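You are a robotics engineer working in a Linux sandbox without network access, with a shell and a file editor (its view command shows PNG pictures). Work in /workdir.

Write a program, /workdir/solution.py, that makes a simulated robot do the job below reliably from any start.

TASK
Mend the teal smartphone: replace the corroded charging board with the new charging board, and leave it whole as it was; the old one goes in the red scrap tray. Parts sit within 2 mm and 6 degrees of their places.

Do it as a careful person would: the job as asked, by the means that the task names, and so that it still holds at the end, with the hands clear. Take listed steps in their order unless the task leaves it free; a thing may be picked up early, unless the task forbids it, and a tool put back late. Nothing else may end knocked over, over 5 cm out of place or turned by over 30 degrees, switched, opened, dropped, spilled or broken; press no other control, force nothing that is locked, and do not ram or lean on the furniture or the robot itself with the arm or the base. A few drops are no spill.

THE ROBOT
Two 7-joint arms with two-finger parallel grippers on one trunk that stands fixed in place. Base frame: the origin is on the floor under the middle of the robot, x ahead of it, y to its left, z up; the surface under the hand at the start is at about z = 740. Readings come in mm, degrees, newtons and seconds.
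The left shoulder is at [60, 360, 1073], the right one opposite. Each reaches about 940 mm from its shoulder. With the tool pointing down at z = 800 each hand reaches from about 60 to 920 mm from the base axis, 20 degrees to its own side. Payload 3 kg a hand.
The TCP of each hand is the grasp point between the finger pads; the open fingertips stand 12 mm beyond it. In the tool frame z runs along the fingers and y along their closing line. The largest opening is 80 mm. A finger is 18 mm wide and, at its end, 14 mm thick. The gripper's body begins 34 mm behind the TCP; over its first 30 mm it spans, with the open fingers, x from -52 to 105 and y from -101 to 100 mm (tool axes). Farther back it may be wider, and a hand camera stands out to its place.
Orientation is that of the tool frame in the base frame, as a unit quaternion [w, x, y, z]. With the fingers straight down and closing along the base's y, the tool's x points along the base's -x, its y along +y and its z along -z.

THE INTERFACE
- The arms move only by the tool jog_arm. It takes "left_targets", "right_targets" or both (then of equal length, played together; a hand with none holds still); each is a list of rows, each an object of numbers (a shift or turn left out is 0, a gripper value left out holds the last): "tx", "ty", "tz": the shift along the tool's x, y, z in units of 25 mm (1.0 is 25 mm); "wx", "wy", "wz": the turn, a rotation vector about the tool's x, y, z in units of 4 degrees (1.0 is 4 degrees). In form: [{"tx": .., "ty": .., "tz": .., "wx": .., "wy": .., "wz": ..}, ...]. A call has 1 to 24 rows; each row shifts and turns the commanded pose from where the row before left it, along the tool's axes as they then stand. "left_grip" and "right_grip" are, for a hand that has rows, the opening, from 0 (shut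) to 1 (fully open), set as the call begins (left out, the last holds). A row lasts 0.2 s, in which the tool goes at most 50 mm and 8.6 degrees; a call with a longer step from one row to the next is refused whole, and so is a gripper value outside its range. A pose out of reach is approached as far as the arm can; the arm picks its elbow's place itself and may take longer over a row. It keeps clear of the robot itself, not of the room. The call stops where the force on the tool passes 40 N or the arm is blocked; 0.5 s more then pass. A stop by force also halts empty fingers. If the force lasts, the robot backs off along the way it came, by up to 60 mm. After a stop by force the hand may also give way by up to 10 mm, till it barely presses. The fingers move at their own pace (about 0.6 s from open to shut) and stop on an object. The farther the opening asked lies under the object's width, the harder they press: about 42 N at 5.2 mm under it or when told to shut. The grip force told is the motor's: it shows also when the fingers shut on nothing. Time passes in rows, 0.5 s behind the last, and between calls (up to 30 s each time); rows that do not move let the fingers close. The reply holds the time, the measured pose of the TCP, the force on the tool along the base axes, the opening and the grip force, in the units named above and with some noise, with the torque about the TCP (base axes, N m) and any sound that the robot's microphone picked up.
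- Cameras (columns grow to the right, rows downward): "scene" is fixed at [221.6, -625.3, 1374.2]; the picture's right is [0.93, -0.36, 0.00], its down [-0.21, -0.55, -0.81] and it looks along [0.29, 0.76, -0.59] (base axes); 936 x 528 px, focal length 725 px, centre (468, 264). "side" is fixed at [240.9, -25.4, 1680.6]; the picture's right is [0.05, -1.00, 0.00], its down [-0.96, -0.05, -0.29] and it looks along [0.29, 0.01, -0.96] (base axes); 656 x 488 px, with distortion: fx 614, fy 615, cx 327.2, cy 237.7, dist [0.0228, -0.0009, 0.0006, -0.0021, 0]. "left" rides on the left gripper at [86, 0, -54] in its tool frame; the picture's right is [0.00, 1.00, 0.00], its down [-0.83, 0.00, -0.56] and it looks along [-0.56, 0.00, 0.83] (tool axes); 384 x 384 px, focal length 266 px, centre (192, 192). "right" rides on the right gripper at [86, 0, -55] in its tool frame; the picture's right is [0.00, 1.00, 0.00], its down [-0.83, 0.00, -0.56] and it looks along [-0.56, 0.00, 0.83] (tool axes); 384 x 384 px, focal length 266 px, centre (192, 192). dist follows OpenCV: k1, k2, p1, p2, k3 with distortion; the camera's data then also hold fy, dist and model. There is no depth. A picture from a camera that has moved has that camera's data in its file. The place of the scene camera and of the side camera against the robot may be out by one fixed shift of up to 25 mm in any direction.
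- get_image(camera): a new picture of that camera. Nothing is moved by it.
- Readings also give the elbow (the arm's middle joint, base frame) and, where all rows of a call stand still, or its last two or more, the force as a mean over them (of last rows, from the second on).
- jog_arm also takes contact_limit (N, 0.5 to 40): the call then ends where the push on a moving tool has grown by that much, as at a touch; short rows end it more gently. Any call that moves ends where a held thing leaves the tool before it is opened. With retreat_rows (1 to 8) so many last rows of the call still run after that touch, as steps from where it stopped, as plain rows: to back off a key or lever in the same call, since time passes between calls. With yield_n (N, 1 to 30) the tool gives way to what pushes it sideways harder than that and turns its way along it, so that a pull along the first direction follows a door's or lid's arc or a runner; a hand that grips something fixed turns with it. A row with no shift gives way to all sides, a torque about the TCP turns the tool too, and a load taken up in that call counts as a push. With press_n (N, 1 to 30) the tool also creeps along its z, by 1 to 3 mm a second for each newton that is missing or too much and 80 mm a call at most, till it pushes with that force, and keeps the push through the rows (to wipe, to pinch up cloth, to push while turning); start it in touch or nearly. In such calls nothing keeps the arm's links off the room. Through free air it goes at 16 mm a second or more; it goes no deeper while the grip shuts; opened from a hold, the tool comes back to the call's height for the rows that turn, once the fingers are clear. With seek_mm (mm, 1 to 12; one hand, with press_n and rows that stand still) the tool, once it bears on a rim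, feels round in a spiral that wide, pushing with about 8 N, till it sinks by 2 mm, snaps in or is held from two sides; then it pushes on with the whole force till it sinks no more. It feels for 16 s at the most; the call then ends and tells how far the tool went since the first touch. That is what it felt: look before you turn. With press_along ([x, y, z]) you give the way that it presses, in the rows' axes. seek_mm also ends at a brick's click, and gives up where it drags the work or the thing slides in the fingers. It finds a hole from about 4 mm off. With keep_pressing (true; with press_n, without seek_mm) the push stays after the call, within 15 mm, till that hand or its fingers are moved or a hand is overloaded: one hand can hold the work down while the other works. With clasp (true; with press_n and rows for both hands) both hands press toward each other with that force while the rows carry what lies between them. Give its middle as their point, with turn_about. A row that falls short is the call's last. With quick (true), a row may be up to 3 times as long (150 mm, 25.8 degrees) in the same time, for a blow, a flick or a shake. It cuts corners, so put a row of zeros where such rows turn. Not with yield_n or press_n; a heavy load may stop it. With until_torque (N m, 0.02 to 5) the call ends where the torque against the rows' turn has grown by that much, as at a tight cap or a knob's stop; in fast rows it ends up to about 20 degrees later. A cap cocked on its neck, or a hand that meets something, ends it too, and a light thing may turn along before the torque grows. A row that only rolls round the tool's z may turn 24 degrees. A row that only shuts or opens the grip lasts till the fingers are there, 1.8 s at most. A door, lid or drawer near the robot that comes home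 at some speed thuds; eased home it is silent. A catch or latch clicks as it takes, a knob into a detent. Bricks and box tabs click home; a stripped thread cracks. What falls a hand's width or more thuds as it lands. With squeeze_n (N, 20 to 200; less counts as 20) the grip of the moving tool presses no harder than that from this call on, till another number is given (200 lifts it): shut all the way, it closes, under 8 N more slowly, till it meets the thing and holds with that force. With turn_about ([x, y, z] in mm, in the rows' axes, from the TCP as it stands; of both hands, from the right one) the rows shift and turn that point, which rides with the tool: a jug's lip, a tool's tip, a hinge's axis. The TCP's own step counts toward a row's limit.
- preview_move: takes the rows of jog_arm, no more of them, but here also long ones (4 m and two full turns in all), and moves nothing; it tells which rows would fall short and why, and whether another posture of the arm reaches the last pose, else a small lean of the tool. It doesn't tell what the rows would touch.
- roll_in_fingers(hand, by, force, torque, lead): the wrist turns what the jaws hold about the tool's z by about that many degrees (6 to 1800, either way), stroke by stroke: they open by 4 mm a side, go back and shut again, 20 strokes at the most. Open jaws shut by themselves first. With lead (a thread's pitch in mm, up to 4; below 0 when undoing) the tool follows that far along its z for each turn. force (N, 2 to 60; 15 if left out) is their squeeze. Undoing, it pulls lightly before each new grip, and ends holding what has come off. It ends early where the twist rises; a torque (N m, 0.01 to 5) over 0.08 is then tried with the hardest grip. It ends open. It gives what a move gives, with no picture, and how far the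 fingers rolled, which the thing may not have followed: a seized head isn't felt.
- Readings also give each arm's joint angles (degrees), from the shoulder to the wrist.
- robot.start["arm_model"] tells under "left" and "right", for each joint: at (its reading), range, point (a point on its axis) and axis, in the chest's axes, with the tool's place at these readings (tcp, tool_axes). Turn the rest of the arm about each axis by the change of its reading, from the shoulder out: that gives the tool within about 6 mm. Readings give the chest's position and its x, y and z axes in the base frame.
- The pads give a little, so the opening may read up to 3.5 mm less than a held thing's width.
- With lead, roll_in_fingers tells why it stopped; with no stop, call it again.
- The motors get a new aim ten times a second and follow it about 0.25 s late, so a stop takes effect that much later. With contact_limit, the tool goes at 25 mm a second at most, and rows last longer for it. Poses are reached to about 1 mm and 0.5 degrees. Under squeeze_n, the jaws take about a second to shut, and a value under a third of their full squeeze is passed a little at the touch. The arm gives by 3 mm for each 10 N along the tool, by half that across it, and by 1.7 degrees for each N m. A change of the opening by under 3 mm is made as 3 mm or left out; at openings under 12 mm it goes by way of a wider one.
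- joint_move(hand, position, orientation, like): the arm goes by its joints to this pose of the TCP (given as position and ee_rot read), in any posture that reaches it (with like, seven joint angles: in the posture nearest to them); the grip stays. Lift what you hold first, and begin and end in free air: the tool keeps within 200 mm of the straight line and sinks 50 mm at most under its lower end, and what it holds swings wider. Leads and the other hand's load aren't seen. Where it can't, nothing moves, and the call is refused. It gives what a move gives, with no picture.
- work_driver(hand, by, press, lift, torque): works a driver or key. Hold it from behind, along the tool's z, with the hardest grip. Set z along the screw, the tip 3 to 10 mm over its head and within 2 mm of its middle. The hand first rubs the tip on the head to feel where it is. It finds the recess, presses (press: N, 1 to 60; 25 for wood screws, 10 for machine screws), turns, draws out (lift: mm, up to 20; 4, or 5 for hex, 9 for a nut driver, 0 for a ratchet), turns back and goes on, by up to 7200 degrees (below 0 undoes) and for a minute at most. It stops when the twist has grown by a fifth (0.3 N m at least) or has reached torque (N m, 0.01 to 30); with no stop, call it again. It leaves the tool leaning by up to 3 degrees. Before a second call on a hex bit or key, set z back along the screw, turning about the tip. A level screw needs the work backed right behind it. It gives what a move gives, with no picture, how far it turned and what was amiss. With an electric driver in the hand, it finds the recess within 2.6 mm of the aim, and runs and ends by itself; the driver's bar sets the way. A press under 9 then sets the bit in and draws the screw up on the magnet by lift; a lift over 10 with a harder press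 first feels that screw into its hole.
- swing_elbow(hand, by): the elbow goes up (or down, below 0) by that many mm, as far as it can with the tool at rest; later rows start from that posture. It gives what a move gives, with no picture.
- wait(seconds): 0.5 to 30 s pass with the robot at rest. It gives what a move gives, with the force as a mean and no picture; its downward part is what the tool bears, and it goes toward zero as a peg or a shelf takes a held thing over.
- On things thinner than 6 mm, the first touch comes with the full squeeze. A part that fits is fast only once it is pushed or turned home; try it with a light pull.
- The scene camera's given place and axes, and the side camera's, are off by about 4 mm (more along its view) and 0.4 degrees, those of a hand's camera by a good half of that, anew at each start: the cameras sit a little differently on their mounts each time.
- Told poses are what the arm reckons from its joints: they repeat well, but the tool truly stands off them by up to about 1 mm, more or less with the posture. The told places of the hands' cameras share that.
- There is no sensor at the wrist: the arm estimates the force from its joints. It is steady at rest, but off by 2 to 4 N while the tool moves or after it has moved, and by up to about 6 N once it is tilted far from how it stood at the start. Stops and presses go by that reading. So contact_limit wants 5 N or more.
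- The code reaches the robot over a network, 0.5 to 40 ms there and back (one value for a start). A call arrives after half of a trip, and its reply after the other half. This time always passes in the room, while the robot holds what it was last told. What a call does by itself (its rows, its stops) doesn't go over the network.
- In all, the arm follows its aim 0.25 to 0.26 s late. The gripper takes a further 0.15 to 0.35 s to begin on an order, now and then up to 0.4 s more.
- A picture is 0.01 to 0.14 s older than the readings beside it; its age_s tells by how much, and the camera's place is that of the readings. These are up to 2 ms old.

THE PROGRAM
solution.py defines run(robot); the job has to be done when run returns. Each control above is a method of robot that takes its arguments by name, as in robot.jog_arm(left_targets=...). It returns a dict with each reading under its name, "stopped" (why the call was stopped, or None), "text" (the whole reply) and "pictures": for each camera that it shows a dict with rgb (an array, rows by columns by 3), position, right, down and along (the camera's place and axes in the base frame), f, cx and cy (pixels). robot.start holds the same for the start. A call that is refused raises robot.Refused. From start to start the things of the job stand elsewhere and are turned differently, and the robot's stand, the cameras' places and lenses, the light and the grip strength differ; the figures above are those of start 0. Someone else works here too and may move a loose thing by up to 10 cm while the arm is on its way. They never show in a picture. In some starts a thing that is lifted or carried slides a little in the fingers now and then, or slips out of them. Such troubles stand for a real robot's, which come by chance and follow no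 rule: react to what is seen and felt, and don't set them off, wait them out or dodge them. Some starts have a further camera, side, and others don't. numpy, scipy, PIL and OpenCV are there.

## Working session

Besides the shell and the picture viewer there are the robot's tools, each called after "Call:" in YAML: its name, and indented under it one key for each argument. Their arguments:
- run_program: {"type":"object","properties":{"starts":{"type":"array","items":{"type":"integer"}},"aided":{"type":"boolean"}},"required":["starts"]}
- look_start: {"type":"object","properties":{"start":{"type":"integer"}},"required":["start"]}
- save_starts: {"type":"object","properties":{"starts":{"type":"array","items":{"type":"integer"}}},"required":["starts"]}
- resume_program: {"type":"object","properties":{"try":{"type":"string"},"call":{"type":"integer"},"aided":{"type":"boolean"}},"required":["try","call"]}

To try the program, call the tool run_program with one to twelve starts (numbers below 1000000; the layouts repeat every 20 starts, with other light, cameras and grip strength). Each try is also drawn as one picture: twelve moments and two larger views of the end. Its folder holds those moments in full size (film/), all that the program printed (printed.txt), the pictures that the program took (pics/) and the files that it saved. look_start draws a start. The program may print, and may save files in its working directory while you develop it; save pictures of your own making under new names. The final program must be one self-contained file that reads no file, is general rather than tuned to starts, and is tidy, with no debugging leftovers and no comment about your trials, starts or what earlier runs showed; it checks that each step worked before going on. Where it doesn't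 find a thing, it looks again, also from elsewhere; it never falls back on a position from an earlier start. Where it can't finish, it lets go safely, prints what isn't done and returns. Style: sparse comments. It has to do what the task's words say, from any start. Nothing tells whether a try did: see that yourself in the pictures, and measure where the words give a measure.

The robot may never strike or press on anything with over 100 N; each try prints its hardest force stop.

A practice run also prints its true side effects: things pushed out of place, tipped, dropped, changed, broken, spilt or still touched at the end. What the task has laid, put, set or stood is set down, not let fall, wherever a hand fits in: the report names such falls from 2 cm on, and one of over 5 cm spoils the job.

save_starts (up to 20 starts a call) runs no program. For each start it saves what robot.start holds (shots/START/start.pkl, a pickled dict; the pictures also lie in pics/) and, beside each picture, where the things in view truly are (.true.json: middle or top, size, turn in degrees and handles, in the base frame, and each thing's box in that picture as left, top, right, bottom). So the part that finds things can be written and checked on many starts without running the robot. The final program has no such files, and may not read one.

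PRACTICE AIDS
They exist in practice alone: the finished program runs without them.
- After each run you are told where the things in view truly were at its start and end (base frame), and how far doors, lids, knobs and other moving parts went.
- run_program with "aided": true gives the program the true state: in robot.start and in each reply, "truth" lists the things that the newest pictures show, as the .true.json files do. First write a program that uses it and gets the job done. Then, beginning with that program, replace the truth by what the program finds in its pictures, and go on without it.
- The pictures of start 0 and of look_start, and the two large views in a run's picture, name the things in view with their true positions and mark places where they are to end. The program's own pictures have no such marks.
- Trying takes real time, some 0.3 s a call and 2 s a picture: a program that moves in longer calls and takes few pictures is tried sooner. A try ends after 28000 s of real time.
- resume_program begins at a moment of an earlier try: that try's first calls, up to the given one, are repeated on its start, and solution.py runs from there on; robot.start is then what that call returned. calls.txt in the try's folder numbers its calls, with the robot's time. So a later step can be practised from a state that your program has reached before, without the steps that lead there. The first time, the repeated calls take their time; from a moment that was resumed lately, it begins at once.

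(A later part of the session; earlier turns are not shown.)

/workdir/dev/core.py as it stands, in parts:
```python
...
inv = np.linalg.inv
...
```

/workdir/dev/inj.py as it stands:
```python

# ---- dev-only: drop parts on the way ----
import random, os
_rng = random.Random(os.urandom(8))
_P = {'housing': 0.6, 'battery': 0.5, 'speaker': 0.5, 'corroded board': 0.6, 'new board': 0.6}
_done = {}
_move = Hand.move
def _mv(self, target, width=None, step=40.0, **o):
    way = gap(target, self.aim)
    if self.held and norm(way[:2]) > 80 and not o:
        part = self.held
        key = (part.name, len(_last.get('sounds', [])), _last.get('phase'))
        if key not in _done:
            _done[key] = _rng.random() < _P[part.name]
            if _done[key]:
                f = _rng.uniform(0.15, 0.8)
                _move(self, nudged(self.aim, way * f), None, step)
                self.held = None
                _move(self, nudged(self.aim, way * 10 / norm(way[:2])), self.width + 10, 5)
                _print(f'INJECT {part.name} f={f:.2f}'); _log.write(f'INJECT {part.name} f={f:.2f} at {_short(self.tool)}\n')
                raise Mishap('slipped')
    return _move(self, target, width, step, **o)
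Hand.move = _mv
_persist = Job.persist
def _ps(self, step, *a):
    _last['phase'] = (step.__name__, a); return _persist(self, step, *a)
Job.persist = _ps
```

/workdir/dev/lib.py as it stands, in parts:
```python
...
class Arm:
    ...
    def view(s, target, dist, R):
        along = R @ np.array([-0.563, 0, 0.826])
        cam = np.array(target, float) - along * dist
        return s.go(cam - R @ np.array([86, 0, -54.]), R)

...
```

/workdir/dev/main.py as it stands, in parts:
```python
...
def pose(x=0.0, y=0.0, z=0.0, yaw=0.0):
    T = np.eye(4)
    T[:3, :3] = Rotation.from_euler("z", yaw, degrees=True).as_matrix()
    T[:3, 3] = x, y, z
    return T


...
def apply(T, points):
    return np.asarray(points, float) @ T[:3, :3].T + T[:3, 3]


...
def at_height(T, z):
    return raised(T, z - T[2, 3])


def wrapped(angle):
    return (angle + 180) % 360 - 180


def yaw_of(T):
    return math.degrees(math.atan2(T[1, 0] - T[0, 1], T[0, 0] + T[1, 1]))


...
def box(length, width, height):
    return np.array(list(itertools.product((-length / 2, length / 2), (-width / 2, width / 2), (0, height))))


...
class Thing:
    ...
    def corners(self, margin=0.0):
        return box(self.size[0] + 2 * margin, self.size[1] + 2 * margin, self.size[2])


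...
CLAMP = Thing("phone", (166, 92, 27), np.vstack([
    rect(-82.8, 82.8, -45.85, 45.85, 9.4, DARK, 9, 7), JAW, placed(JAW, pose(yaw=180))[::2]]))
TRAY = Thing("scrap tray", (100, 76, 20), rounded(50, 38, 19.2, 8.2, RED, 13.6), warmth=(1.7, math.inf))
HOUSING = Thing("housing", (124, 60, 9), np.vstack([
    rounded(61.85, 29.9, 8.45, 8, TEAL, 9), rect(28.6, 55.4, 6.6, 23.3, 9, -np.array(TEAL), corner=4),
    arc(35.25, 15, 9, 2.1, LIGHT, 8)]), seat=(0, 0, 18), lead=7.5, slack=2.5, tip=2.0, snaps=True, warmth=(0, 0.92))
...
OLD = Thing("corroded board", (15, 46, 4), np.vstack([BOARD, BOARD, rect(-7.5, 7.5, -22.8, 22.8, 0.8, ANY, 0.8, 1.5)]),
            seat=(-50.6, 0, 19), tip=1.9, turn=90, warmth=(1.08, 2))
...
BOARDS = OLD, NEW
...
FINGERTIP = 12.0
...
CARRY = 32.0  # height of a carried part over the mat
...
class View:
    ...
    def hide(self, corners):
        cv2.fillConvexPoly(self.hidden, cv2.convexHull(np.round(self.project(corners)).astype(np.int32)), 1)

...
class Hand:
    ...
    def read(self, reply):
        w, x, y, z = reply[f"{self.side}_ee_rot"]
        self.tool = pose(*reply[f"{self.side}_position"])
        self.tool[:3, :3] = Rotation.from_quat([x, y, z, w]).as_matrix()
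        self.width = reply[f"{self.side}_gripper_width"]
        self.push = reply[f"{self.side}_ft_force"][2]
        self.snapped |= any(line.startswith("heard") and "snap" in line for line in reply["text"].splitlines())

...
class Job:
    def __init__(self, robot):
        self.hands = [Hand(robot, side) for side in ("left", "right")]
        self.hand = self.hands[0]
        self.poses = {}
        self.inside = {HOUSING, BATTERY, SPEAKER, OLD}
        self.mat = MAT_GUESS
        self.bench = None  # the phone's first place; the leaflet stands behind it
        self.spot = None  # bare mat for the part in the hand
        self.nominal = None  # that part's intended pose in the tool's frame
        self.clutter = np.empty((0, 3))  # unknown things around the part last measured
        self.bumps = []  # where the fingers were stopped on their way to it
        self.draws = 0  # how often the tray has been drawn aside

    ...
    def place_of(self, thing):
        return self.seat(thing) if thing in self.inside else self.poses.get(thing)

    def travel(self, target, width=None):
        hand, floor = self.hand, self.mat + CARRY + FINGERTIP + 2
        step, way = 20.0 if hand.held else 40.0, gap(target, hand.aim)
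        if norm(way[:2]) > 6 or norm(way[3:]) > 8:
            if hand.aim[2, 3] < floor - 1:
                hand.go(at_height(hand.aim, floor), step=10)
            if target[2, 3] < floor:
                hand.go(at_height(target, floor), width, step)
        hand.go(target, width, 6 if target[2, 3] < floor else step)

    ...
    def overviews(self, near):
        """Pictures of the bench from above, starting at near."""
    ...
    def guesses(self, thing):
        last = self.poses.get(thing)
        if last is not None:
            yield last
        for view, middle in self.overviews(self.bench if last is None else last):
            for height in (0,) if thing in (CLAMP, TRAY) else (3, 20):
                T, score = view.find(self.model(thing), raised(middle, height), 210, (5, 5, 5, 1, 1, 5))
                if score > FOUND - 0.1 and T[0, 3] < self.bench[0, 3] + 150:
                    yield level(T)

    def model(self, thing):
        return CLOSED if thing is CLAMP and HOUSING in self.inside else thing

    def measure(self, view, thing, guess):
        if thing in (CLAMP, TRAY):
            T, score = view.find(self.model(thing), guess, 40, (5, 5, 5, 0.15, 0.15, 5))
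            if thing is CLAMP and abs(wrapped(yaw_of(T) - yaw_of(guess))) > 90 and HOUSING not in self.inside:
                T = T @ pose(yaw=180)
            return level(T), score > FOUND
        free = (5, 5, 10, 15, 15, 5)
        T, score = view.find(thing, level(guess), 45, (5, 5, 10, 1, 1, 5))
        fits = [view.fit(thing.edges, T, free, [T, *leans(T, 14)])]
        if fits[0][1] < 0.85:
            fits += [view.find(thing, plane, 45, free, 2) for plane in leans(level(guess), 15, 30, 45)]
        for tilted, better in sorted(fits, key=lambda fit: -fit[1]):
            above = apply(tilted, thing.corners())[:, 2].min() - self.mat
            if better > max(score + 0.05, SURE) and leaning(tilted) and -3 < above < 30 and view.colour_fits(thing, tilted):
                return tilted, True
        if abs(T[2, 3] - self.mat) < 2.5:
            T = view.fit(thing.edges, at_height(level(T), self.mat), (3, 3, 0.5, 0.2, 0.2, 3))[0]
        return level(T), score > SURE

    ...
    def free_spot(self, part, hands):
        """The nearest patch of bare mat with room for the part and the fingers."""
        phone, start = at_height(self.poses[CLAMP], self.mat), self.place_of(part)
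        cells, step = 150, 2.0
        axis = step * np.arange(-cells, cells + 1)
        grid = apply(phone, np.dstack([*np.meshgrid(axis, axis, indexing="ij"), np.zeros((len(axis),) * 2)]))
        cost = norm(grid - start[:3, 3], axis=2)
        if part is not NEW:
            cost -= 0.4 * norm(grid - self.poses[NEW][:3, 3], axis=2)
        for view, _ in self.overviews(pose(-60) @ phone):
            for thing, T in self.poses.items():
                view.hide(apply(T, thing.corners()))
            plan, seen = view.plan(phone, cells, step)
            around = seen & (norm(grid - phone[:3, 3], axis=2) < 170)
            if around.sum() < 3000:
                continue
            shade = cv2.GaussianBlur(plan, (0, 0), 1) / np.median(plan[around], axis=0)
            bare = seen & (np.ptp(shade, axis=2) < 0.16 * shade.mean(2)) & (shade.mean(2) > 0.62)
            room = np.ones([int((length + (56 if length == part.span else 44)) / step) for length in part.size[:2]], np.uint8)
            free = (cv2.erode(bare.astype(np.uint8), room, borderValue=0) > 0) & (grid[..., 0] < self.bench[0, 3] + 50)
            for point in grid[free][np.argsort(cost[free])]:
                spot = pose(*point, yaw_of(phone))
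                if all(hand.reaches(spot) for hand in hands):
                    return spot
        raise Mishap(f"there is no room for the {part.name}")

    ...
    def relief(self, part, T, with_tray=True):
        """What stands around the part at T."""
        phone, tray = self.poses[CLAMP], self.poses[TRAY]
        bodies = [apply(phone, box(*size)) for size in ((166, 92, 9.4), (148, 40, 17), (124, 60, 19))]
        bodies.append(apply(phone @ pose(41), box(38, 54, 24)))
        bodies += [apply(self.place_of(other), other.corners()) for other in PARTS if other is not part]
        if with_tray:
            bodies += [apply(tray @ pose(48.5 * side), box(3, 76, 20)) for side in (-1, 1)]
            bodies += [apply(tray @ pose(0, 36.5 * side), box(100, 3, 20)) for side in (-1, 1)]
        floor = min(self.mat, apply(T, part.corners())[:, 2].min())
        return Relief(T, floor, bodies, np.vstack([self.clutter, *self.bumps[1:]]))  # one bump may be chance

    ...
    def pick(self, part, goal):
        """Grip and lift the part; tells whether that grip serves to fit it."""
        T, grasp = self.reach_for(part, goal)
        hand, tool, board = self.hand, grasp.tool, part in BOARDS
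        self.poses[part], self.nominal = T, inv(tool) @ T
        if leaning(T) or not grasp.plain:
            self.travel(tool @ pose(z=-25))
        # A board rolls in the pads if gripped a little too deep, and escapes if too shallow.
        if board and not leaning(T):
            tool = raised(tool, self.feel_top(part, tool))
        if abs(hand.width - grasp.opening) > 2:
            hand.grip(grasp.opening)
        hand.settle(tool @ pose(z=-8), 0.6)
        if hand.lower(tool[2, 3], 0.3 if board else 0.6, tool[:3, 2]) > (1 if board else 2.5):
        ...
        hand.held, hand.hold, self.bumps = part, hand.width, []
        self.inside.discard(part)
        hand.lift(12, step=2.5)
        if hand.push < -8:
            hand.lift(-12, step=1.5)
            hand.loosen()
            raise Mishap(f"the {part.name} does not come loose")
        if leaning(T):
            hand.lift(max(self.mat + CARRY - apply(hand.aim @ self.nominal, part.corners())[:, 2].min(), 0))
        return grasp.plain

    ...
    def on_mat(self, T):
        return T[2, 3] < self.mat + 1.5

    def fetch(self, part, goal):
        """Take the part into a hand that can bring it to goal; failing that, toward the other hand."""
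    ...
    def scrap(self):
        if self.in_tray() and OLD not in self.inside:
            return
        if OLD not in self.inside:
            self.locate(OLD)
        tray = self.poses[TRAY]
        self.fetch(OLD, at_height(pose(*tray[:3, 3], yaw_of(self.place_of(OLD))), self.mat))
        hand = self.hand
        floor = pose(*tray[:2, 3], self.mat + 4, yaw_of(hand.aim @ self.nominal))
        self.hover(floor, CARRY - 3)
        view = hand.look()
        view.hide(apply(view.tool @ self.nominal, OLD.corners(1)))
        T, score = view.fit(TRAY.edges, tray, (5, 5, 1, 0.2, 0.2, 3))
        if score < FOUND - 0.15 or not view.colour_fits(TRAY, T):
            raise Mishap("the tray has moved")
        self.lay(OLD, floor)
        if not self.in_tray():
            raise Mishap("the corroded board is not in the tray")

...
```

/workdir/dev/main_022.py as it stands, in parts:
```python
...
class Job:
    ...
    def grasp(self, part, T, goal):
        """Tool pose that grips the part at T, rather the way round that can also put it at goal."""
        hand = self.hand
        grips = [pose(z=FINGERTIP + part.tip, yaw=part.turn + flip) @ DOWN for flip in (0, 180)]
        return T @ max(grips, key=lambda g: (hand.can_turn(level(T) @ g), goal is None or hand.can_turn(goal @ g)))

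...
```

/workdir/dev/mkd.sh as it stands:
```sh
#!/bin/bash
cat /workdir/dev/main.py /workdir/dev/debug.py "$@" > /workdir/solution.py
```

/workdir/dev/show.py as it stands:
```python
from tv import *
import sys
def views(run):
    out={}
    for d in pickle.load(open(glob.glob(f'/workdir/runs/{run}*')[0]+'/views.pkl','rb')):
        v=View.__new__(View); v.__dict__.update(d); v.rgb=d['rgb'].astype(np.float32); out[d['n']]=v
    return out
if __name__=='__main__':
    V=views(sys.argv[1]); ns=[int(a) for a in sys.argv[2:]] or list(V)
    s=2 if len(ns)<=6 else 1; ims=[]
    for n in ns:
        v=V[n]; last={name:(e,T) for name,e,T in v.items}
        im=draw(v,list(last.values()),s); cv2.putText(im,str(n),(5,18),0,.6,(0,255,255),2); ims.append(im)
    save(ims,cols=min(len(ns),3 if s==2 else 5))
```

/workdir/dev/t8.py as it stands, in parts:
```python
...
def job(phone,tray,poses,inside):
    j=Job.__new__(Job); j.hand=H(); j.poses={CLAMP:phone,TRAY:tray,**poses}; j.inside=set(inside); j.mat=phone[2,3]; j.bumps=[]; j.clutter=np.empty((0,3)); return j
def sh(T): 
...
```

Call:
run_program:
  starts: [46,52,48,40,42,49]

```text
start 46: the program ran to its end; ended at 642 s after 628 calls; force stops 1, the hardest at 40 N; side effects: none; picture: runs/030_start46/film.png
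truly, at the start (base frame, mm): new charging board middle [580.0, 5.0, 755.0], turned -90.0 degrees; teal housing middle [630.0, 140.0, 768.0], turned -90.0 degrees; mend scrap top [662.0, -2.0, 750.0], turned 163.0 degrees; red scrap tray middle [662.0, -2.0, 756.0], turned 163.0 degrees; cream job board middle [600.0, 140.0, 759.0], turned -90.0 degrees; clamped smartphone middle [630.0, 140.0, 758.0], turned -90.0 degrees
truly, at the end (base frame, mm): new charging board middle [589.0, 72.0, 767.0], turned -68.0 degrees; teal housing middle [636.0, 91.0, 769.0], turned 113.0 degrees; corroded charging board middle [668.0, -7.0, 752.0], turned -86.0 degrees; mend scrap top [669.0, -14.0, 750.0], turned 167.0 degrees
INJECT housing f=0.71
34.4 slipped; trying again
INJECT battery f=0.43
59.3 slipped; trying again
INJECT new board f=0.43
172.5 slipped; trying again
196.9 the new board is not under the fingertips; trying again
381.0 the housing needs a better grip; trying again
384.6 the housing slipped out; trying again
419.4 the housing needs a better grip; trying again
473.8 the housing has not snapped in; trying again
500.5 the housing slipped out; trying again
524.9 the housing needs a better grip; trying again
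592.2 the housing has not snapped in; trying again
635.3 the housing has not snapped in; trying again
635.3 Giving up (too many tries). Not done: fit the housing; check the scrap tray.
sounds ['pop', 'pop', 'snap']

start 52: the program ran to its end; ended at 643 s after 615 calls; force stops 0; side effects: none; picture: runs/030_start52/film.png
truly, at the start (base frame, mm): new charging board middle [530.0, 5.0, 755.0], turned -90.0 degrees; teal housing middle [580.0, 140.0, 768.0], turned -90.0 degrees; mend scrap top [614.0, 10.0, 750.0], turned -32.0 degrees; clamped smartphone middle [580.0, 140.0, 758.0], turned -90.0 degrees; cream job board middle [550.0, 140.0, 759.0], turned -90.0 degrees; red scrap tray middle [614.0, 10.0, 756.0], turned -32.0 degrees; smartphone leaflet middle [847.0, 186.0, 873.0], turned -94.0 degrees
truly, at the end (base frame, mm): new charging board middle [530.0, 140.0, 767.0], turned -90.0 degrees; teal housing middle [580.0, 140.0, 768.0], turned -90.0 degrees; corroded charging board middle [620.0, 0.0, 752.0], turned -90.0 degrees; mend scrap top [621.0, 1.0, 750.0], turned -28.0 degrees
INJECT battery f=0.63
53.9 slipped; trying again
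INJECT corroded board f=0.42
134.2 slipped; trying again
202.6 the tray has moved; trying again
INJECT new board f=0.68
280.6 slipped; trying again
374.8 the speaker slipped out; trying again
INJECT housing f=0.27
502.6 slipped; trying again
562.9 the housing needs a better grip; trying again
636.6 The phone is mended.
sounds ['pop', 'pop', 'snap', 'snap']

start 48: the program ran to its end; ended at 458 s after 437 calls; force stops 0; side effects: none; picture: runs/030_start48/film.png
truly, at the start (base frame, mm): new charging board middle [430.0, 55.0, 755.0], turned -90.0 degrees; teal housing middle [480.0, 190.0, 768.0], turned -90.0 degrees; mend scrap top [408.0, -39.0, 750.0], turned -157.0 degrees; red scrap tray middle [408.0, -39.0, 756.0], turned -157.0 degrees; clamped smartphone middle [480.0, 190.0, 758.0], turned -90.0 degrees; cream job board middle [450.0, 190.0, 759.0], turned -90.0 degrees; smartphone leaflet middle [760.0, 156.0, 873.0], turned -82.0 degrees
truly, at the end (base frame, mm): new charging board middle [429.0, 193.0, 767.0], turned -90.0 degrees; teal housing middle [480.0, 193.0, 768.0], turned -90.0 degrees; corroded charging board middle [408.0, -41.0, 752.0], turned -91.0 degrees; mend scrap top [408.0, -39.0, 750.0], turned -157.0 degrees; clamped smartphone middle [480.0, 193.0, 758.0], turned -90.0 degrees; cream job board middle [450.0, 190.0, 759.0], turned -90.0 degrees
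INJECT housing f=0.30
37.1 slipped; trying again
INJECT battery f=0.53
88.4 slipped; trying again
INJECT corroded board f=0.34
185.1 slipped; trying again
INJECT housing f=0.31
350.5 slipped; trying again
389.7 the housing needs a better grip; trying again
451.3 The phone is mended.
sounds ['pop', 'pop', 'snap', 'snap']

start 40: the program ran to its end; ended at 332 s after 329 calls; force stops 0; side effects: none; picture: runs/030_start40/film.png
truly, at the start (base frame, mm): new charging board middle [480.0, -95.0, 755.0], turned -90.0 degrees; teal housing middle [530.0, 40.0, 768.0], turned -90.0 degrees; mend scrap top [555.0, -205.0, 750.0], turned -90.0 degrees; red scrap tray middle [555.0, -205.0, 756.0], turned -90.0 degrees; smartphone leaflet middle [813.0, 42.0, 873.0], turned -96.0 degrees; clamped smartphone middle [530.0, 40.0, 758.0], turned -90.0 degrees; cream job board middle [500.0, 40.0, 759.0], turned -90.0 degrees
truly, at the end (base frame, mm): new charging board middle [479.0, 41.0, 767.0], turned -90.0 degrees; teal housing middle [530.0, 41.0, 768.0], turned -90.0 degrees; corroded charging board middle [556.0, -204.0, 752.0], turned -90.0 degrees; mend scrap top [555.0, -205.0, 750.0], turned -90.0 degrees; red scrap tray middle [555.0, -205.0, 756.0], turned -90.0 degrees
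INJECT battery f=0.44
57.0 slipped; trying again
INJECT battery f=0.25
243.2 slipped; trying again
323.7 The phone is mended.
sounds ['pop', 'pop', 'snap', 'snap']

start 42: the program ran to its end; ended at 351 s after 343 calls; force stops 0; side effects: none; picture: runs/030_start42/film.png
truly, at the start (base frame, mm): new charging board middle [430.0, 5.0, 755.0], turned -90.0 degrees; teal housing middle [480.0, 140.0, 768.0], turned -90.0 degrees; mend scrap top [505.0, -105.0, 750.0], turned -90.0 degrees; clamped smartphone middle [480.0, 140.0, 758.0], turned -90.0 degrees; cream job board middle [450.0, 140.0, 759.0], turned -90.0 degrees; red scrap tray middle [505.0, -105.0, 756.0], turned -90.0 degrees; smartphone leaflet middle [735.0, 37.0, 873.0], turned -88.0 degrees
truly, at the end (base frame, mm): new charging board middle [429.0, 140.0, 767.0], turned -90.0 degrees; teal housing middle [480.0, 140.0, 768.0], turned -90.0 degrees; corroded charging board middle [505.0, -105.0, 752.0], turned -90.0 degrees; mend scrap top [505.0, -105.0, 750.0], turned -90.0 degrees; clamped smartphone middle [480.0, 140.0, 758.0], turned -90.0 degrees; cream job board middle [450.0, 140.0, 759.0], turned -90.0 degrees
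INJECT housing f=0.51
248.6 slipped; trying again
292.6 the housing needs a better grip; trying again
343.3 The phone is mended.
sounds ['pop', 'pop', 'snap', 'snap']

start 49: the program ran to its end; ended at 537 s after 511 calls; force stops 0; side effects: none; picture: runs/030_start49/film.png
truly, at the start (base frame, mm): new charging board middle [530.0, -45.0, 755.0], turned -90.0 degrees; teal housing middle [580.0, 90.0, 768.0], turned -90.0 degrees; mend scrap top [617.0, -82.0, 750.0], turned -86.0 degrees; red scrap tray middle [617.0, -82.0, 756.0], turned -86.0 degrees; clamped smartphone middle [580.0, 90.0, 758.0], turned -90.0 degrees; cream job board middle [550.0, 90.0, 759.0], turned -90.0 degrees; smartphone leaflet middle [833.0, 164.0, 873.0], turned -92.0 degrees
truly, at the end (base frame, mm): new charging board middle [530.0, 90.0, 767.0], turned -90.0 degrees; teal housing middle [580.0, 89.0, 768.0], turned -91.0 degrees; corroded charging board middle [619.0, -82.0, 752.0], turned -90.0 degrees; mend scrap top [617.0, -82.0, 750.0], turned -86.0 degrees
INJECT housing f=0.60
33.6 slipped; trying again
INJECT battery f=0.71
113.0 slipped; trying again
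INJECT corroded board f=0.31
197.5 slipped; trying again
INJECT new board f=0.53
295.9 slipped; trying again
INJECT battery f=0.20
421.6 slipped; trying again
530.7 The phone is mended.
sounds ['pop', 'pop', 'snap', 'snap']
```

```bash
cd /workdir; grep -v "pic\|measure\|settle\|stopped=stopped in row [0-9]* (left hand): the force on the tool changed" runs/030_start46/log.txt | awk '$1>160 || /!!!|INJ/' | head -90 | cut -c1-200
```

```text
INJECT housing f=0.71 at (628.9,228.9,792.4 y0.2 t0.1)
!!! slipped; trying again
INJECT battery f=0.43 at (631.7,223.0,792.0 y0.3 t0.3)
!!! slipped; trying again
160.1 #151 lower 765.63 -> 2.87 F=5.5
160.8 #152 feel_top new board (580.0,5.3,766.5 y-89.9 t0.0) -> -0.13 
162.0 #153 grip 22 -> None w=21.8 z=772.9
165.8 #157 lower 766.40 0.30 [ 0.  0. -1.] -> -0.20 F=0.3
167.7 #158 grip 0 20 -> None w=12.9 z=766.3
169.2 #160 grip_on new board -> (-0.2,-0.0,12.9 y-89.7 t0.1) off=[-0.16 -0.01 -0.96 -0.08  0.01  0.26]
INJECT new board f=0.43 at (579.1,74.5,791.8 y-90.2 t0.0)
!!! slipped; trying again
174.5 #165 recover  -> None 
177.4 #167 locate scrap tray -> (662.5,-1.4,745.2 y162.8 t0.0) 
178.8 #169 locate phone -> (629.4,141.3,746.8 y-0.1 t0.0) 
191.0 #175 locate new board (578.8,141.3,765.8 y-0.1 t0.0) -> (579.1,66.0,743.6 y-0.3 t0.0) 
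191.9 #177 locate new board (578.8,141.3,765.8 y-0.1 t0.0) -> (579.1,65.8,743.9 y-0.3 t0.0) 
191.9 #177 reach_for new board (578.8,141.3,765.8 y-0.1 t0.0) -> [(579.1,65.8,743.9 y-0.3 t0.0) (579.1,65.8,757.8 y-90.3 t0.0) span15 open27 plain=True clear=True] 
194.1 #179 grip 0 -> None w=0.0 z=765.6
196.9 #181 lower 756.85 -> 5.45 F=2.0
!!! the new board is not under the fingertips; trying again
199.4 #183 recover  -> None 
202.5 #185 locate scrap tray -> (662.7,-1.2,745.4 y-17.2 t0.0) 
204.7 #187 locate phone -> (629.3,141.1,746.9 y-0.1 t0.0) 
208.7 #189 locate new board (578.7,141.2,765.9 y-0.1 t0.0) -> (579.1,66.2,744.2 y-0.3 t0.0) 
209.6 #191 locate new board (578.7,141.2,765.9 y-0.1 t0.0) -> (579.3,66.1,744.2 y-0.3 t0.0) 
209.6 #191 reach_for new board (578.7,141.2,765.9 y-0.1 t0.0) -> [(579.3,66.1,744.2 y-0.3 t0.0) (579.3,66.1,758.1 y-90.3 t0.0) span15 open27 plain=True clear=True] 
211.8 #193 grip 0 -> None w=0.0 z=765.3
214.6 #195 lower 757.21 -> 4.79 F=2.0
215.3 #196 feel_top new board (579.3,66.1,758.1 y-90.3 t0.0) -> 1.79 
216.5 #197 grip 27 -> None w=27.0 z=770.2
223.2 #205 lower 759.90 0.30 [ 0.  0. -1.] -> 0.00 F=1.0
224.5 #206 grip 0 20 -> None w=13.3 z=759.5
226.0 #208 grip_on new board -> (0.4,0.0,13.6 y-90.4 t1.2) off=[ 0.38  0.02 -0.34 -0.38 -1.1  -0.43]
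249.2 #243 align new board (0.4,0.0,13.6 y-90.4 t1.2) [0 0] -> 778.65 
251.0 #244 lower 777.65 -> 1.65 F=5.9
254.2 #248 check_seated new board -> None 
254.2 #248 install new board -> None 
257.4 #250 locate speaker (581.1,142.4,766.2 y0.3 t0.0) -> (514.0,169.6,746.7 y0.1 t0.0) 
258.2 #252 locate speaker (581.1,142.4,766.2 y0.3 t0.0) -> (513.6,169.7,746.4 y0.0 t0.0) 
258.2 #252 reach_for speaker (581.1,142.4,766.2 y0.3 t0.0) -> [(513.6,169.7,746.4 y0.0 t0.0) (513.6,169.7,759.7 y0.0 t0.0) span50 open62 plain=True clear=True] 
263.9 #258 lower 759.75 0.60 [ 0.  0. -1.] -> -0.35 F=1.3
265.5 #259 grip 0 200 -> None w=49.2 z=759.5
267.0 #261 grip_on speaker -> (-1.9,0.0,14.4 y-0.1 t3.2) off=[-1.87  0.03  1.12 -0.32 -3.18 -0.14]
273.8 #271 align speaker (-1.9,0.0,14.4 y-0.1 t3.2) [0 0] -> 779.62 
276.1 #273 lower 778.62 -> 1.18 F=7.4
280.0    ['heard: snap'] stopped=None z=778.8 F=[-5.0, 1.5, 17.6] w=49.2
282.1 #277 press  -> None z=778.9 F=0.2
285.4 #281 check_seated speaker -> None 
285.4 #281 install speaker -> None 
286.9 #283 locate battery (621.3,141.4,766.3 y-0.1 t0.0) -> (639.2,309.3,746.0 y-0.2 t0.0) 
287.8 #285 locate battery (621.3,141.4,766.3 y-0.1 t0.0) -> (639.3,309.1,746.1 y-0.2 t0.0) 
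287.8 #285 reach_for battery (621.3,141.4,766.3 y-0.1 t0.0) -> [(639.3,309.1,746.1 y-0.2 t0.0) (639.3,309.1,759.5 y-0.2 t0.0) span46 open58 plain=True clear=True] 
298.4 #298 lower 759.49 0.60 [ 0.  0. -1.] -> 0.41 F=0.5
300.0 #299 grip 0 200 -> None w=44.8 z=759.7
301.6 #301 grip_on battery -> (-0.7,-0.0,14.2 y-0.2 t0.2) off=[-0.68 -0.03  0.79 -0.1   0.22 -0.21]
327.4 #335 align battery (-0.7,-0.0,14.2 y-0.2 t0.2) [0 0] -> 780.25 
328.9 #336 lower 779.25 -> 0.65 F=0.7
332.2 #340 check_seated battery -> None 
332.2 #340 install battery -> None 
333.4 #342 locate housing (630.0,141.3,764.0 y-0.1 t0.0) -> (628.7,221.8,746.8 y0.5 t0.0) 
341.5 #352 free_spot housing [] -> (519.7,-68.5,746.9 y-0.1 t0.0) 
343.9 #354 locate housing (630.0,141.3,764.0 y-0.1 t0.0) -> (628.1,221.2,747.0 y0.5 t0.0) 
347.4 #357 grip 0 -> None w=0.0 z=776.2
350.1 #358 lower 760.43 0.50 -> -0.43 F=0.1
355.2 #361 shove housing (628.1,221.2,747.0 y0.5 t0.0) [-48.    -0.42   0.  ] (703.1,221.8,760.4 y0.5 t0.0) -> None 
358.5 #366 locate housing (630.0,141.3,764.0 y-0.1 t0.0) -> (578.0,220.6,746.5 y0.5 t0.0) 
362.0 #369 grip 0 -> None w=0.0 z=776.0
365.4 #371 lower 760.04 0.50 -> -0.34 F=2.0
370.1 #374 shove housing (578.0,220.6,746.5 y0.5 t0.0) [-36.    -0.34   0.  ] (653.0,221.3,760.0 y0.5 t0.0) -> None 
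373.3 #379 locate housing (630.0,141.3,764.0 y-0.1 t0.0) -> (540.8,219.3,746.8 y0.5 t0.0) 
373.3 #379 reach_for housing (630.0,141.3,764.0 y-0.1 t0.0) -> [(540.8,219.3,746.8 y0.5 t0.0) (493.7,218.9,760.8 y0.5 t0.0) span60 open72 plain=False clear=True] 
377.9 #383 lower 760.76 0.60 [ 0.  0. -1.] -> 0.34 F=1.7
379.5 #384 grip 0 200 -> None w=59.2 z=761.1
!!! the housing needs a better grip; trying again
!!! the housing slipped out; trying again
386.6 #389 recover  -> None 
389.2 #393 locate scrap tray -> (669.3,-13.5,745.0 y166.8 t0.0) 
393.5 #399 locate phone -> (634.0,92.7,746.1 y-156.7 t0.0) 
      lean score 0.99
402.3 #405 locate housing (634.0,92.7,764.1 y-156.7 t0.0) -> (549.5,111.6,756.0 y61.3 t18.5) 
406.2 #407 free_spot housing [] -> (631.0,261.2,746.1 y-156.7 t0.0) 
      lean score 0.98
410.0 #409 locate housing (634.0,92.7,764.1 y-156.7 t0.0) -> (549.2,111.8,756.0 y61.3 t18.5) 
410.0 #409 reach_for housing (634.0,92.7,764.1 y-156.7 t0.0) -> [(549.2,111.8,756.0 y61.3 t18.5) (568.8,154.8,769.9 y-118.7 t12.4) span60 open72 plain=False clear=True] 
415.1 #414 lower 769.92 0.60 [ 0.19 -0.1  -0.98] -> -0.32 F=1.0
416.8 #415 grip 0 200 -> None w=59.6 z=769.2
!!! the housing needs a better grip; trying again
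428.3 #421 lower 760.45 0.60 -> 1.65 F=9.9
431.0 #423 lay housing (631.0,261.2,746.1 y-156.7 t0.0) -> None 
```

View /workdir/runs/030_start46/film.png

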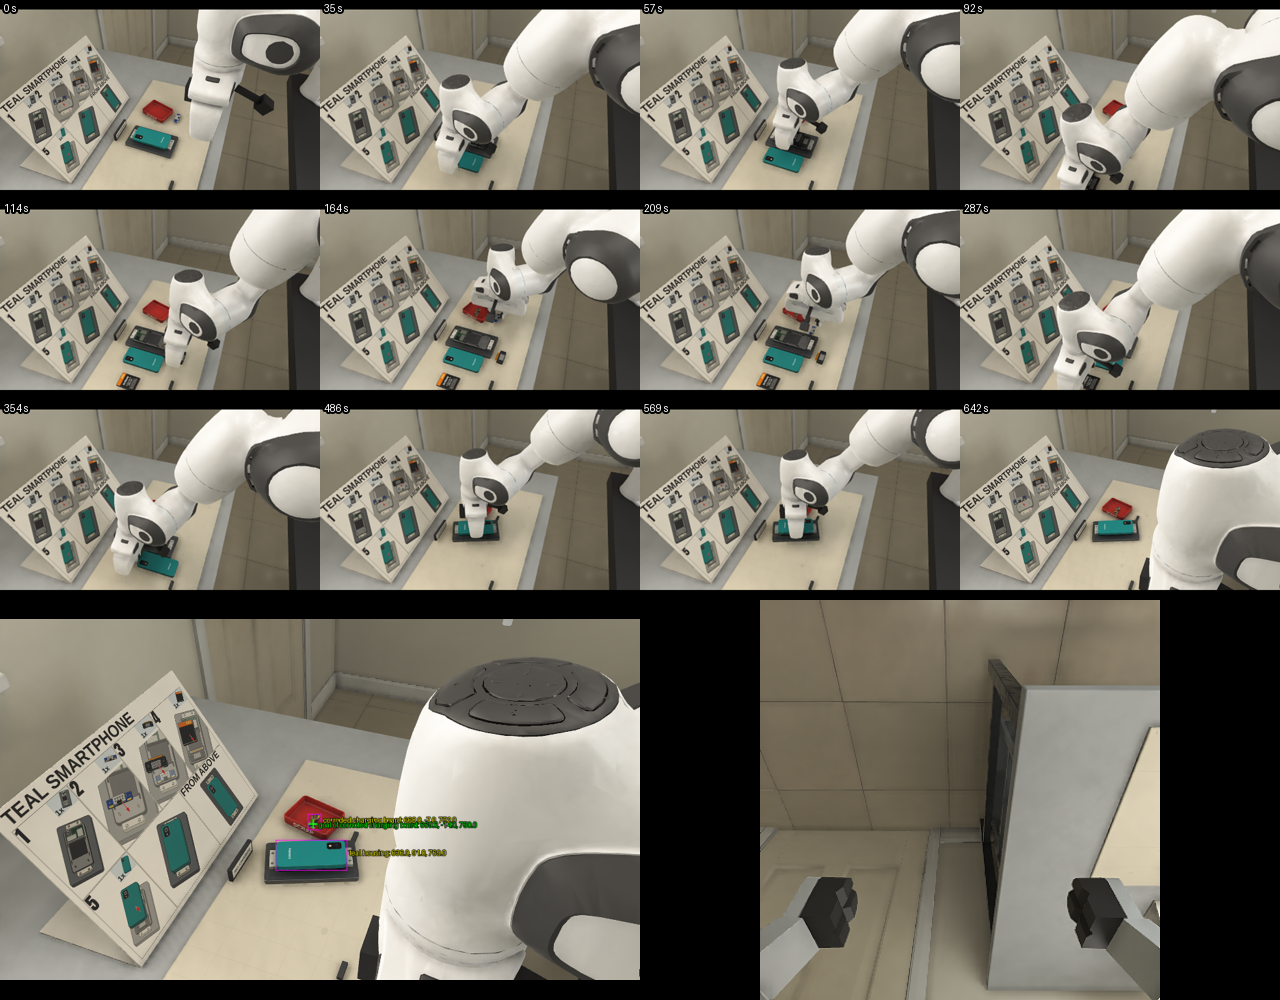

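```bash
cd /workdir; grep -A3 "^379.5" runs/030_start46/log.txt | cut -c1-220; grep -h "passed\|40 N\|block" runs/030_start46/log.txt | cut -c1-250; for s in 48 49 52 42 40; do echo == $s; awk '/INJECT/{c=1} c&&/reach_for/{print; c=0; next} c&&/INJECT|shove|draw_tray|locate (housing|battery|speaker|corroded|new)|changed by|!!!/' runs/030_start$s/log.txt | grep -v "changed by\|slipped;" | sed 's/(\([^)]*\)) -> (/-> (/' | cut -c1-170 | awk '!/locate/ || substr($0,index($0,"->"),9)!=p {print} {p=substr($0,index($0,"->"),9)}'; done
```

```text
379.5 #384 grip 0 200 -> None w=59.2 z=761.1
381.0 #385 pick housing (630.0,141.3,764.0 y-0.1 t0.0) -> False 
!!! the housing needs a better grip; trying again
384.6    [] stopped=stopped in row 10 (left hand): the held thing left the tool; the commanded pose is now the measured one z=793.7 F=[0.9, 0.4, 0.7] w=0.0
466.8    [] stopped=stopped in row 4 (left hand): the force on the tool passed its limit at 40 N (the readings are from after the stop); the commanded pose is now the measured one z=778.5 F=[-0.4, 1.2, 4.9] w=59.2
== 48
INJECT housing f=0.30 at (484.3,234.1,792.1 y0.0 t0.1)
48.4 #48 locate housing -> (483.2,231.9,760.6 y-2.9 t28.0) 
52.4 #52 locate housing -> (483.3,231.4,760.6 y-2.9 t27.9) 
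52.4 #52 reach_for housing (479.7,190.4,764.1 y0.0 t0.0) -> [(483.3,231.4,760.6 y-2.9 t27.9) (530.6,233.6,772.6 y-2.9 t18.6) span60 open67 plain=False clear=True] 
INJECT battery f=0.53 at (394.1,220.0,791.8 y-0.1 t0.1)
106.0 #96 locate battery -> (400.1,216.2,759.4 y-4.9 t26.9) 
109.3 #100 reach_for battery (471.1,190.2,766.3 y0.1 t0.0) -> [(400.1,216.3,759.4 y-4.8 t27.3) (394.0,216.7,771.3 y-4.8 t27.3) span46 open58 plain=True clear=True] 
INJECT corroded board f=0.34 at (421.3,100.6,792.6 y-90.2 t0.3)
205.1 #178 locate corroded board -> (421.0,109.2,746.4 y-0.1 t0.0) 
206.1 #180 locate corroded board -> (421.1,109.3,746.5 y-0.2 t0.0) 
206.1 #180 reach_for corroded board (408.7,-39.0,746.6 y-0.1 t0.0) -> [(421.1,109.3,746.5 y-0.2 t0.0) (421.1,109.3,760.4 y-90.2 t0.0) span15 open27 plain=True clear=True]
INJECT housing f=0.31 at (489.3,275.2,792.9 y0.1 t0.3)
361.1 #338 locate housing -> (488.0,277.5,746.5 y0.2 t0.0) 
366.8 #346 locate housing -> (487.9,277.7,746.6 y0.2 t0.0) 
378.4 #353 shove housing (487.9,277.7,746.6 y0.2 t0.0) [48.    0.17  0.  ] (412.9,277.5,759.8 y0.2 t0.0) -> None 
381.7 #358 locate housing -> (538.9,276.9,746.7 y0.5 t0.0) 
381.7 #358 reach_for housing (480.1,190.6,764.3 y0.0 t0.0) -> [(538.9,276.9,746.7 y0.5 t0.0) (586.0,277.3,760.7 y0.5 t0.0) span60 open72 plain=False clear=True] 
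== 49
INJECT housing f=0.60 at (588.1,166.8,792.9 y-0.1 t0.3)
46.8 #46 locate housing -> (587.2,158.0,752.0 y0.0 t11.0) 
54.5 #56 locate housing -> (587.7,158.0,752.6 y0.0 t10.9) 
66.6 #65 shove housing (587.7,158.0,752.6 y0.0 t10.9) [24.    0.01  0.  ] (512.7,158.0,760.3 y0.0 t0.0) -> None 
68.7 #68 locate housing -> (595.1,157.5,752.4 y-0.2 t11.0) 
80.5 #76 shove housing (595.1,157.5,752.4 y-0.2 t11.0) [12.   -0.03 -0.  ] (520.1,157.7,760.2 y-0.2 t0.0) -> None 
83.0 #81 locate housing -> (609.5,157.4,752.3 y-0.3 t9.7) 
83.0 #81 reach_for housing (581.1,90.0,764.9 y-0.0 t0.0) -> [(609.5,157.4,752.3 y-0.3 t9.7) (656.8,160.1,769.2 y-0.3 t9.7) span60 open72 plain=False clear=True] 
INJECT battery f=0.71 at (474.1,128.2,792.7 y0.1 t0.3)
125.1 #119 locate battery -> (484.1,123.7,755.4 y2.5 t18.0) 
130.2 #123 locate battery -> (484.0,123.6,755.4 y2.5 t17.9) 
130.2 #123 reach_for battery (571.9,90.0,767.0 y-0.0 t0.0) -> [(484.0,123.6,755.4 y2.5 t17.9) (479.9,123.8,768.2 y2.5 t17.9) span46 open58 plain=True clear=True] 
INJECT corroded board f=0.31 at (562.2,27.9,793.2 y-89.9 t0.2)
216.9 #198 locate corroded board -> (520.9,-45.0,752.4 y-180.0 t0.0) 
248.3 #214 locate corroded board -> (560.4,32.9,751.0 y0.5 t16.0) 
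248.3 #214 reach_for corroded board (618.9,-81.2,747.2 y-180.0 t0.0) -> [(560.4,32.9,751.0 y0.5 t16.0) (560.4,29.1,764.4 y-89.5 t16.0) span15 open27 plain=True clear=True
INJECT new board f=0.53 at (532.0,36.8,793.7 y-90.2 t0.4)
317.8 #267 locate new board -> (531.4,30.1,751.8 y0.3 t15.1) 
324.2 #271 locate new board -> (531.2,30.6,752.3 y0.2 t15.4) 
324.2 #271 reach_for new board (530.5,90.1,765.0 y-0.0 t0.0) -> [(531.2,30.6,752.3 y0.2 t15.4) (531.0,26.9,765.7 y-89.8 t15.4) span15 open27 plain=True clear=True] 
INJECT battery f=0.20 at (476.0,55.7,793.3 y-0.2 t0.2)
431.4 #390 locate battery -> (471.4,52.6,750.8 y-0.1 t10.3) 
434.7 #394 locate battery -> (471.7,53.4,751.0 y-0.0 t10.3) 
434.7 #394 reach_for battery (572.4,90.0,766.4 y-0.0 t0.0) -> [(471.7,53.4,751.0 y-0.0 t10.3) (469.4,53.3,764.2 y-0.0 t10.3) span46 open58 plain=True clear=True] 
== 52
INJECT battery f=0.63 at (481.7,176.2,791.3 y-0.1 t0.2)
68.0 #64 locate battery -> (488.3,175.0,755.7 y1.6 t17.0) 
73.7 #68 locate battery -> (488.4,174.7,755.7 y1.6 t16.8) 
73.7 #68 reach_for battery (570.8,140.7,766.2 y-0.1 t0.0) -> [(488.4,174.7,755.7 y1.6 t16.8) (486.7,177.8,768.7 y1.2 t15.1) span46 open58 plain=False clear=True] 
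INJECT corroded board f=0.42 at (570.4,77.6,792.6 y-90.2 t0.2)
154.0 #135 locate corroded board -> (569.7,76.3,751.2 y-0.2 t14.5) 
162.4 #139 locate corroded board -> (569.6,76.4,751.3 y-0.3 t14.8) 
181.0 #150 draw_tray (569.6,76.4,751.3 y-0.3 t14.8) -> None 
184.2 #152 locate corroded board -> (569.6,76.5,751.0 y-0.3 t14.6) 
184.2 #152 reach_for corroded board (614.9,10.3,746.4 y-0.2 t0.0) -> [(569.6,76.5,751.0 y-0.3 t14.6) (569.5,73.0,764.5 y-90.3 t14.6) span15 open27 plain=True clear=True] 
INJECT new board f=0.68 at (528.6,107.6,791.7 y-90.1 t0.2)
302.8 #252 locate new board -> (528.3,97.6,757.4 y0.9 t25.4) 
311.3 #256 locate new board -> (528.5,98.9,757.9 y0.9 t25.8) 
311.3 #256 reach_for new board (529.3,140.9,765.4 y-0.0 t0.0) -> [(528.5,98.9,757.9 y0.9 t25.8) (528.6,92.8,770.4 y-89.1 t25.8) span15 open27 plain=True clear=True] 
INJECT housing f=0.27 at (588.8,213.7,791.8 y0.2 t0.2)
510.1 #481 locate housing -> (588.8,219.1,745.7 y0.4 t0.0) 
535.3 #500 shove housing (588.8,219.2,745.9 y0.4 t0.0) [48.   0.3  0. ] (513.8,218.8,759.4 y0.4 t0.0) -> None 
538.5 #505 locate housing -> (641.5,219.9,745.6 y0.6 t0.0) 
548.0 #512 shove housing (641.5,219.9,745.6 y0.6 t0.0) [12.    0.12  0.  ] (566.5,219.1,759.1 y0.6 t0.0) -> None 
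550.9 #517 locate housing -> (657.6,220.1,745.5 y0.5 t0.0) 
550.9 #517 reach_for housing (580.0,140.8,764.1 y0.0 t0.0) -> [(657.6,220.1,745.5 y0.5 t0.0) (682.4,220.3,759.5 y0.5 t0.0) span60 open72 plain=False clear=True] 
== 42
INJECT housing f=0.51 at (483.3,185.1,792.3 y0.2 t0.4)
263.9 #265 locate housing -> (484.9,186.4,760.0 y-2.5 t26.0) 
267.4 #269 locate housing -> (485.3,187.0,758.4 y-3.2 t26.5) 
279.4 #275 shove housing (485.3,187.0,758.4 y-3.2 t26.5) [23.96 -1.34 -0.  ] (410.1,191.2,769.2 y-3.2 t0.0) -> None 
281.7 #279 locate housing -> (511.6,184.9,759.8 y-1.9 t26.0) 
281.7 #279 reach_for housing (478.4,140.2,764.3 y0.1 t0.0) -> [(511.6,184.9,759.8 y-1.9 t26.0) (558.9,187.7,771.9 y-1.9 t17.3) span60 open67 plain=False clear=True] 
== 40
INJECT battery f=0.44 at (456.3,65.7,791.8 y0.1 t0.1)
70.3 #69 locate battery -> (448.3,62.5,759.0 y-6.2 t27.2) 
75.8 #73 locate battery -> (448.6,62.6,759.0 y-6.0 t27.3) 
75.8 #73 reach_for battery (520.6,40.1,766.9 y0.1 t0.0) -> [(448.6,62.6,759.0 y-6.0 t27.3) (442.5,63.2,770.9 y-6.0 t27.3) span46 open58 plain=True clear=True] 
INJECT battery f=0.25 at (431.8,-1.2,793.9 y-0.3 t0.3)
253.5 #246 locate battery -> (427.8,-3.5,751.9 y-4.5 t11.3) 
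256.8 #250 locate battery -> (427.6,-3.6,751.4 y-4.5 t11.3) 
256.8 #250 reach_for battery (521.1,39.5,766.9 y0.3 t0.0) -> [(427.6,-3.6,751.4 y-4.5 t11.3) (425.0,-3.7,764.6 y-4.5 t11.3) span46 open58 plain=True clear=True] 
```

```bash
cd /workdir/dev; grep -n -B8 "^216.9 #198 locate" ../runs/030_start49/log.txt | cut -c1-170; python3 - <<'E'
s=open('main.py').read()
def rep(a,b,n=1):
    global s
    assert s.count(a)==n,(a,s.count(a))
    s=s.replace(a,b)
# phone direction
rep("""            if thing is CLAMP and abs(wrapped(yaw_of(T) - yaw_of(guess))) > 90 and HOUSING not in self.inside:
""","""            if self.model(thing) is CLAMP and abs(wrapped(yaw_of(T) - yaw_of(self.poses[CLAMP]))) > 90:
""")
# mat snapping
rep("        if abs(T[2, 3] - self.mat) < 2.5:\n","        if -4.2 < T[2, 3] - self.mat < 2.5:\n")
# the twin board
rep("""        for view, middle in self.overviews(self.bench if last is None else last):
""","""        for view, middle in self.overviews(self.bench if last is None else last):
            self.hide_twin(view, thing)
""")
rep("""    def measure(self, view, thing, guess):
""","""    def hide_twin(self, view, thing):
        \"\"\"The two boards share most of their edges.\"\"\"
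        for twin in BOARDS:
            if thing in BOARDS and twin is not thing and twin in self.poses:
                view.hide(apply(self.place_of(twin), twin.corners(1)))

    def measure(self, view, thing, guess):
""")
rep("""        free = (5, 5, 10, 15, 15, 5)
""","""        self.hide_twin(view, thing)
        free = (5, 5, 10, 15, 15, 5)
""")
# leaflet
rep("""        bodies.append(apply(phone @ pose(41), box(38, 54, 24)))
""","""        bodies += [apply(phone @ pose(41), box(38, 54, 24)), apply(self.bench @ pose(250), box(200, 900, 30))]
""")
# carry height
rep("""        hand, floor = self.hand, self.mat + CARRY + FINGERTIP + 2
""","""        hand = self.hand
        floor = self.mat + CARRY + FINGERTIP + 2 + (self.droop if hand.held else 0)
""")
rep("""        self.clutter = np.empty""","""        self.droop = 0  # how far it may hang down from there
        self.clutter = np.empty""")
rep("""        self.poses[part], self.nominal = T, inv(tool) @ T
""","""        self.poses[part], self.nominal, self.droop = T, inv(tool) @ T, 0 if grasp.plain else 0.17 * max(part.size)
""")
rep("max(self.mat + CARRY - apply(","max(self.mat + CARRY + self.droop - apply(")
# own footprint
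rep("""            for thing, T in self.poses.items():
                view.hide(apply(T, thing.corners()))
            plan, seen = view.plan(phone, cells, step)
""","""            for thing, T in self.poses.items():
                if thing is not part or not self.on_mat(start):
                    view.hide(apply(T, thing.corners()))
            plan, seen = view.plan(phone, cells, step)
            view.hide(apply(start, part.corners(4)))
            under = self.on_mat(start) & ~view.plan(phone, cells, step)[1]
""")
rep("""            bare = seen & (np.ptp(shade, axis=2) < 0.16 * shade.mean(2)) & (shade.mean(2) > 0.62)
""","""            bare = seen & (under | (np.ptp(shade, axis=2) < 0.16 * shade.mean(2)) & (shade.mean(2) > 0.62))
""")
# tray pose after a possible draw
rep("""        tray = self.poses[TRAY]
        self.fetch(OLD, at_height(pose(*tray[:3, 3], yaw_of(self.place_of(OLD))), self.mat))
        hand = self.hand
""","""        self.fetch(OLD, pose(*self.poses[TRAY][:2, 3], self.mat, yaw_of(self.place_of(OLD))))
        hand, tray = self.hand, self.poses[TRAY]
""")
open('main.py','w').write(s)
E
sed -i 's/j.bumps=\[\];/j.bumps=[]; j.bench=phone;/' t8.py; python3 t8.py | tail -5; cd ..; bash dev/mkd.sh dev/inj.py
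```

```text
175-205.6 #191 locate scrap tray -> (618.9,-81.2,745.4 y94.0 t0.0) 
176-      pic48 find corroded board [(530.5,111.4,763.8 y-85.3 t0.1) 0.46]
177-      pic48 fit corroded board [(530.3,111.8,764.1 y-84.4 t3.1) 0.49] d=[-0.21  0.42  0.3   2.77 -1.18  0.94]
178-208.7 #194 measure  corroded board (530.5,90.5,765.2 y0.1 t0.0) -> [(530.5,111.4,763.8 y-85.3 t0.0) False] 
179-      pic49 find corroded board [(522.5,-46.5,749.8 y-179.9 t0.1) 0.76]
180-      pic50 find corroded board [(520.9,-45.0,752.4 y-180.0 t0.1) 0.72]
181-      pic50 fit corroded board [(520.8,-44.4,753.4 y-180.0 t3.8) 0.72] d=[-0.07  0.6   1.06  0.49  3.75  0.  ]
182-216.9 #198 measure  corroded board (522.5,-46.5,749.8 y-179.9 t0.0) -> [(520.9,-45.0,752.4 y-180.0 t0.0) True] 
183:216.9 #198 locate corroded board -> (520.9,-45.0,752.4 y-180.0 t0.0) 
(array([24.,  0.,  0.]), ([410.1, 239.5, 768.6], 0.0, 0.0))
(array([-36.,   0.,   0.]), ([560.1, 239.5, 768.6], -0.0, 0.0))
(array([ 0., 48.,  0.]), ([485.1, 199.4, 784.2], -90.0, 0.0))
0.07365226745605469
([556.2, 243.8, 771.8], 0.0, 16.9) 60 67 False True -0.793582501788137
```

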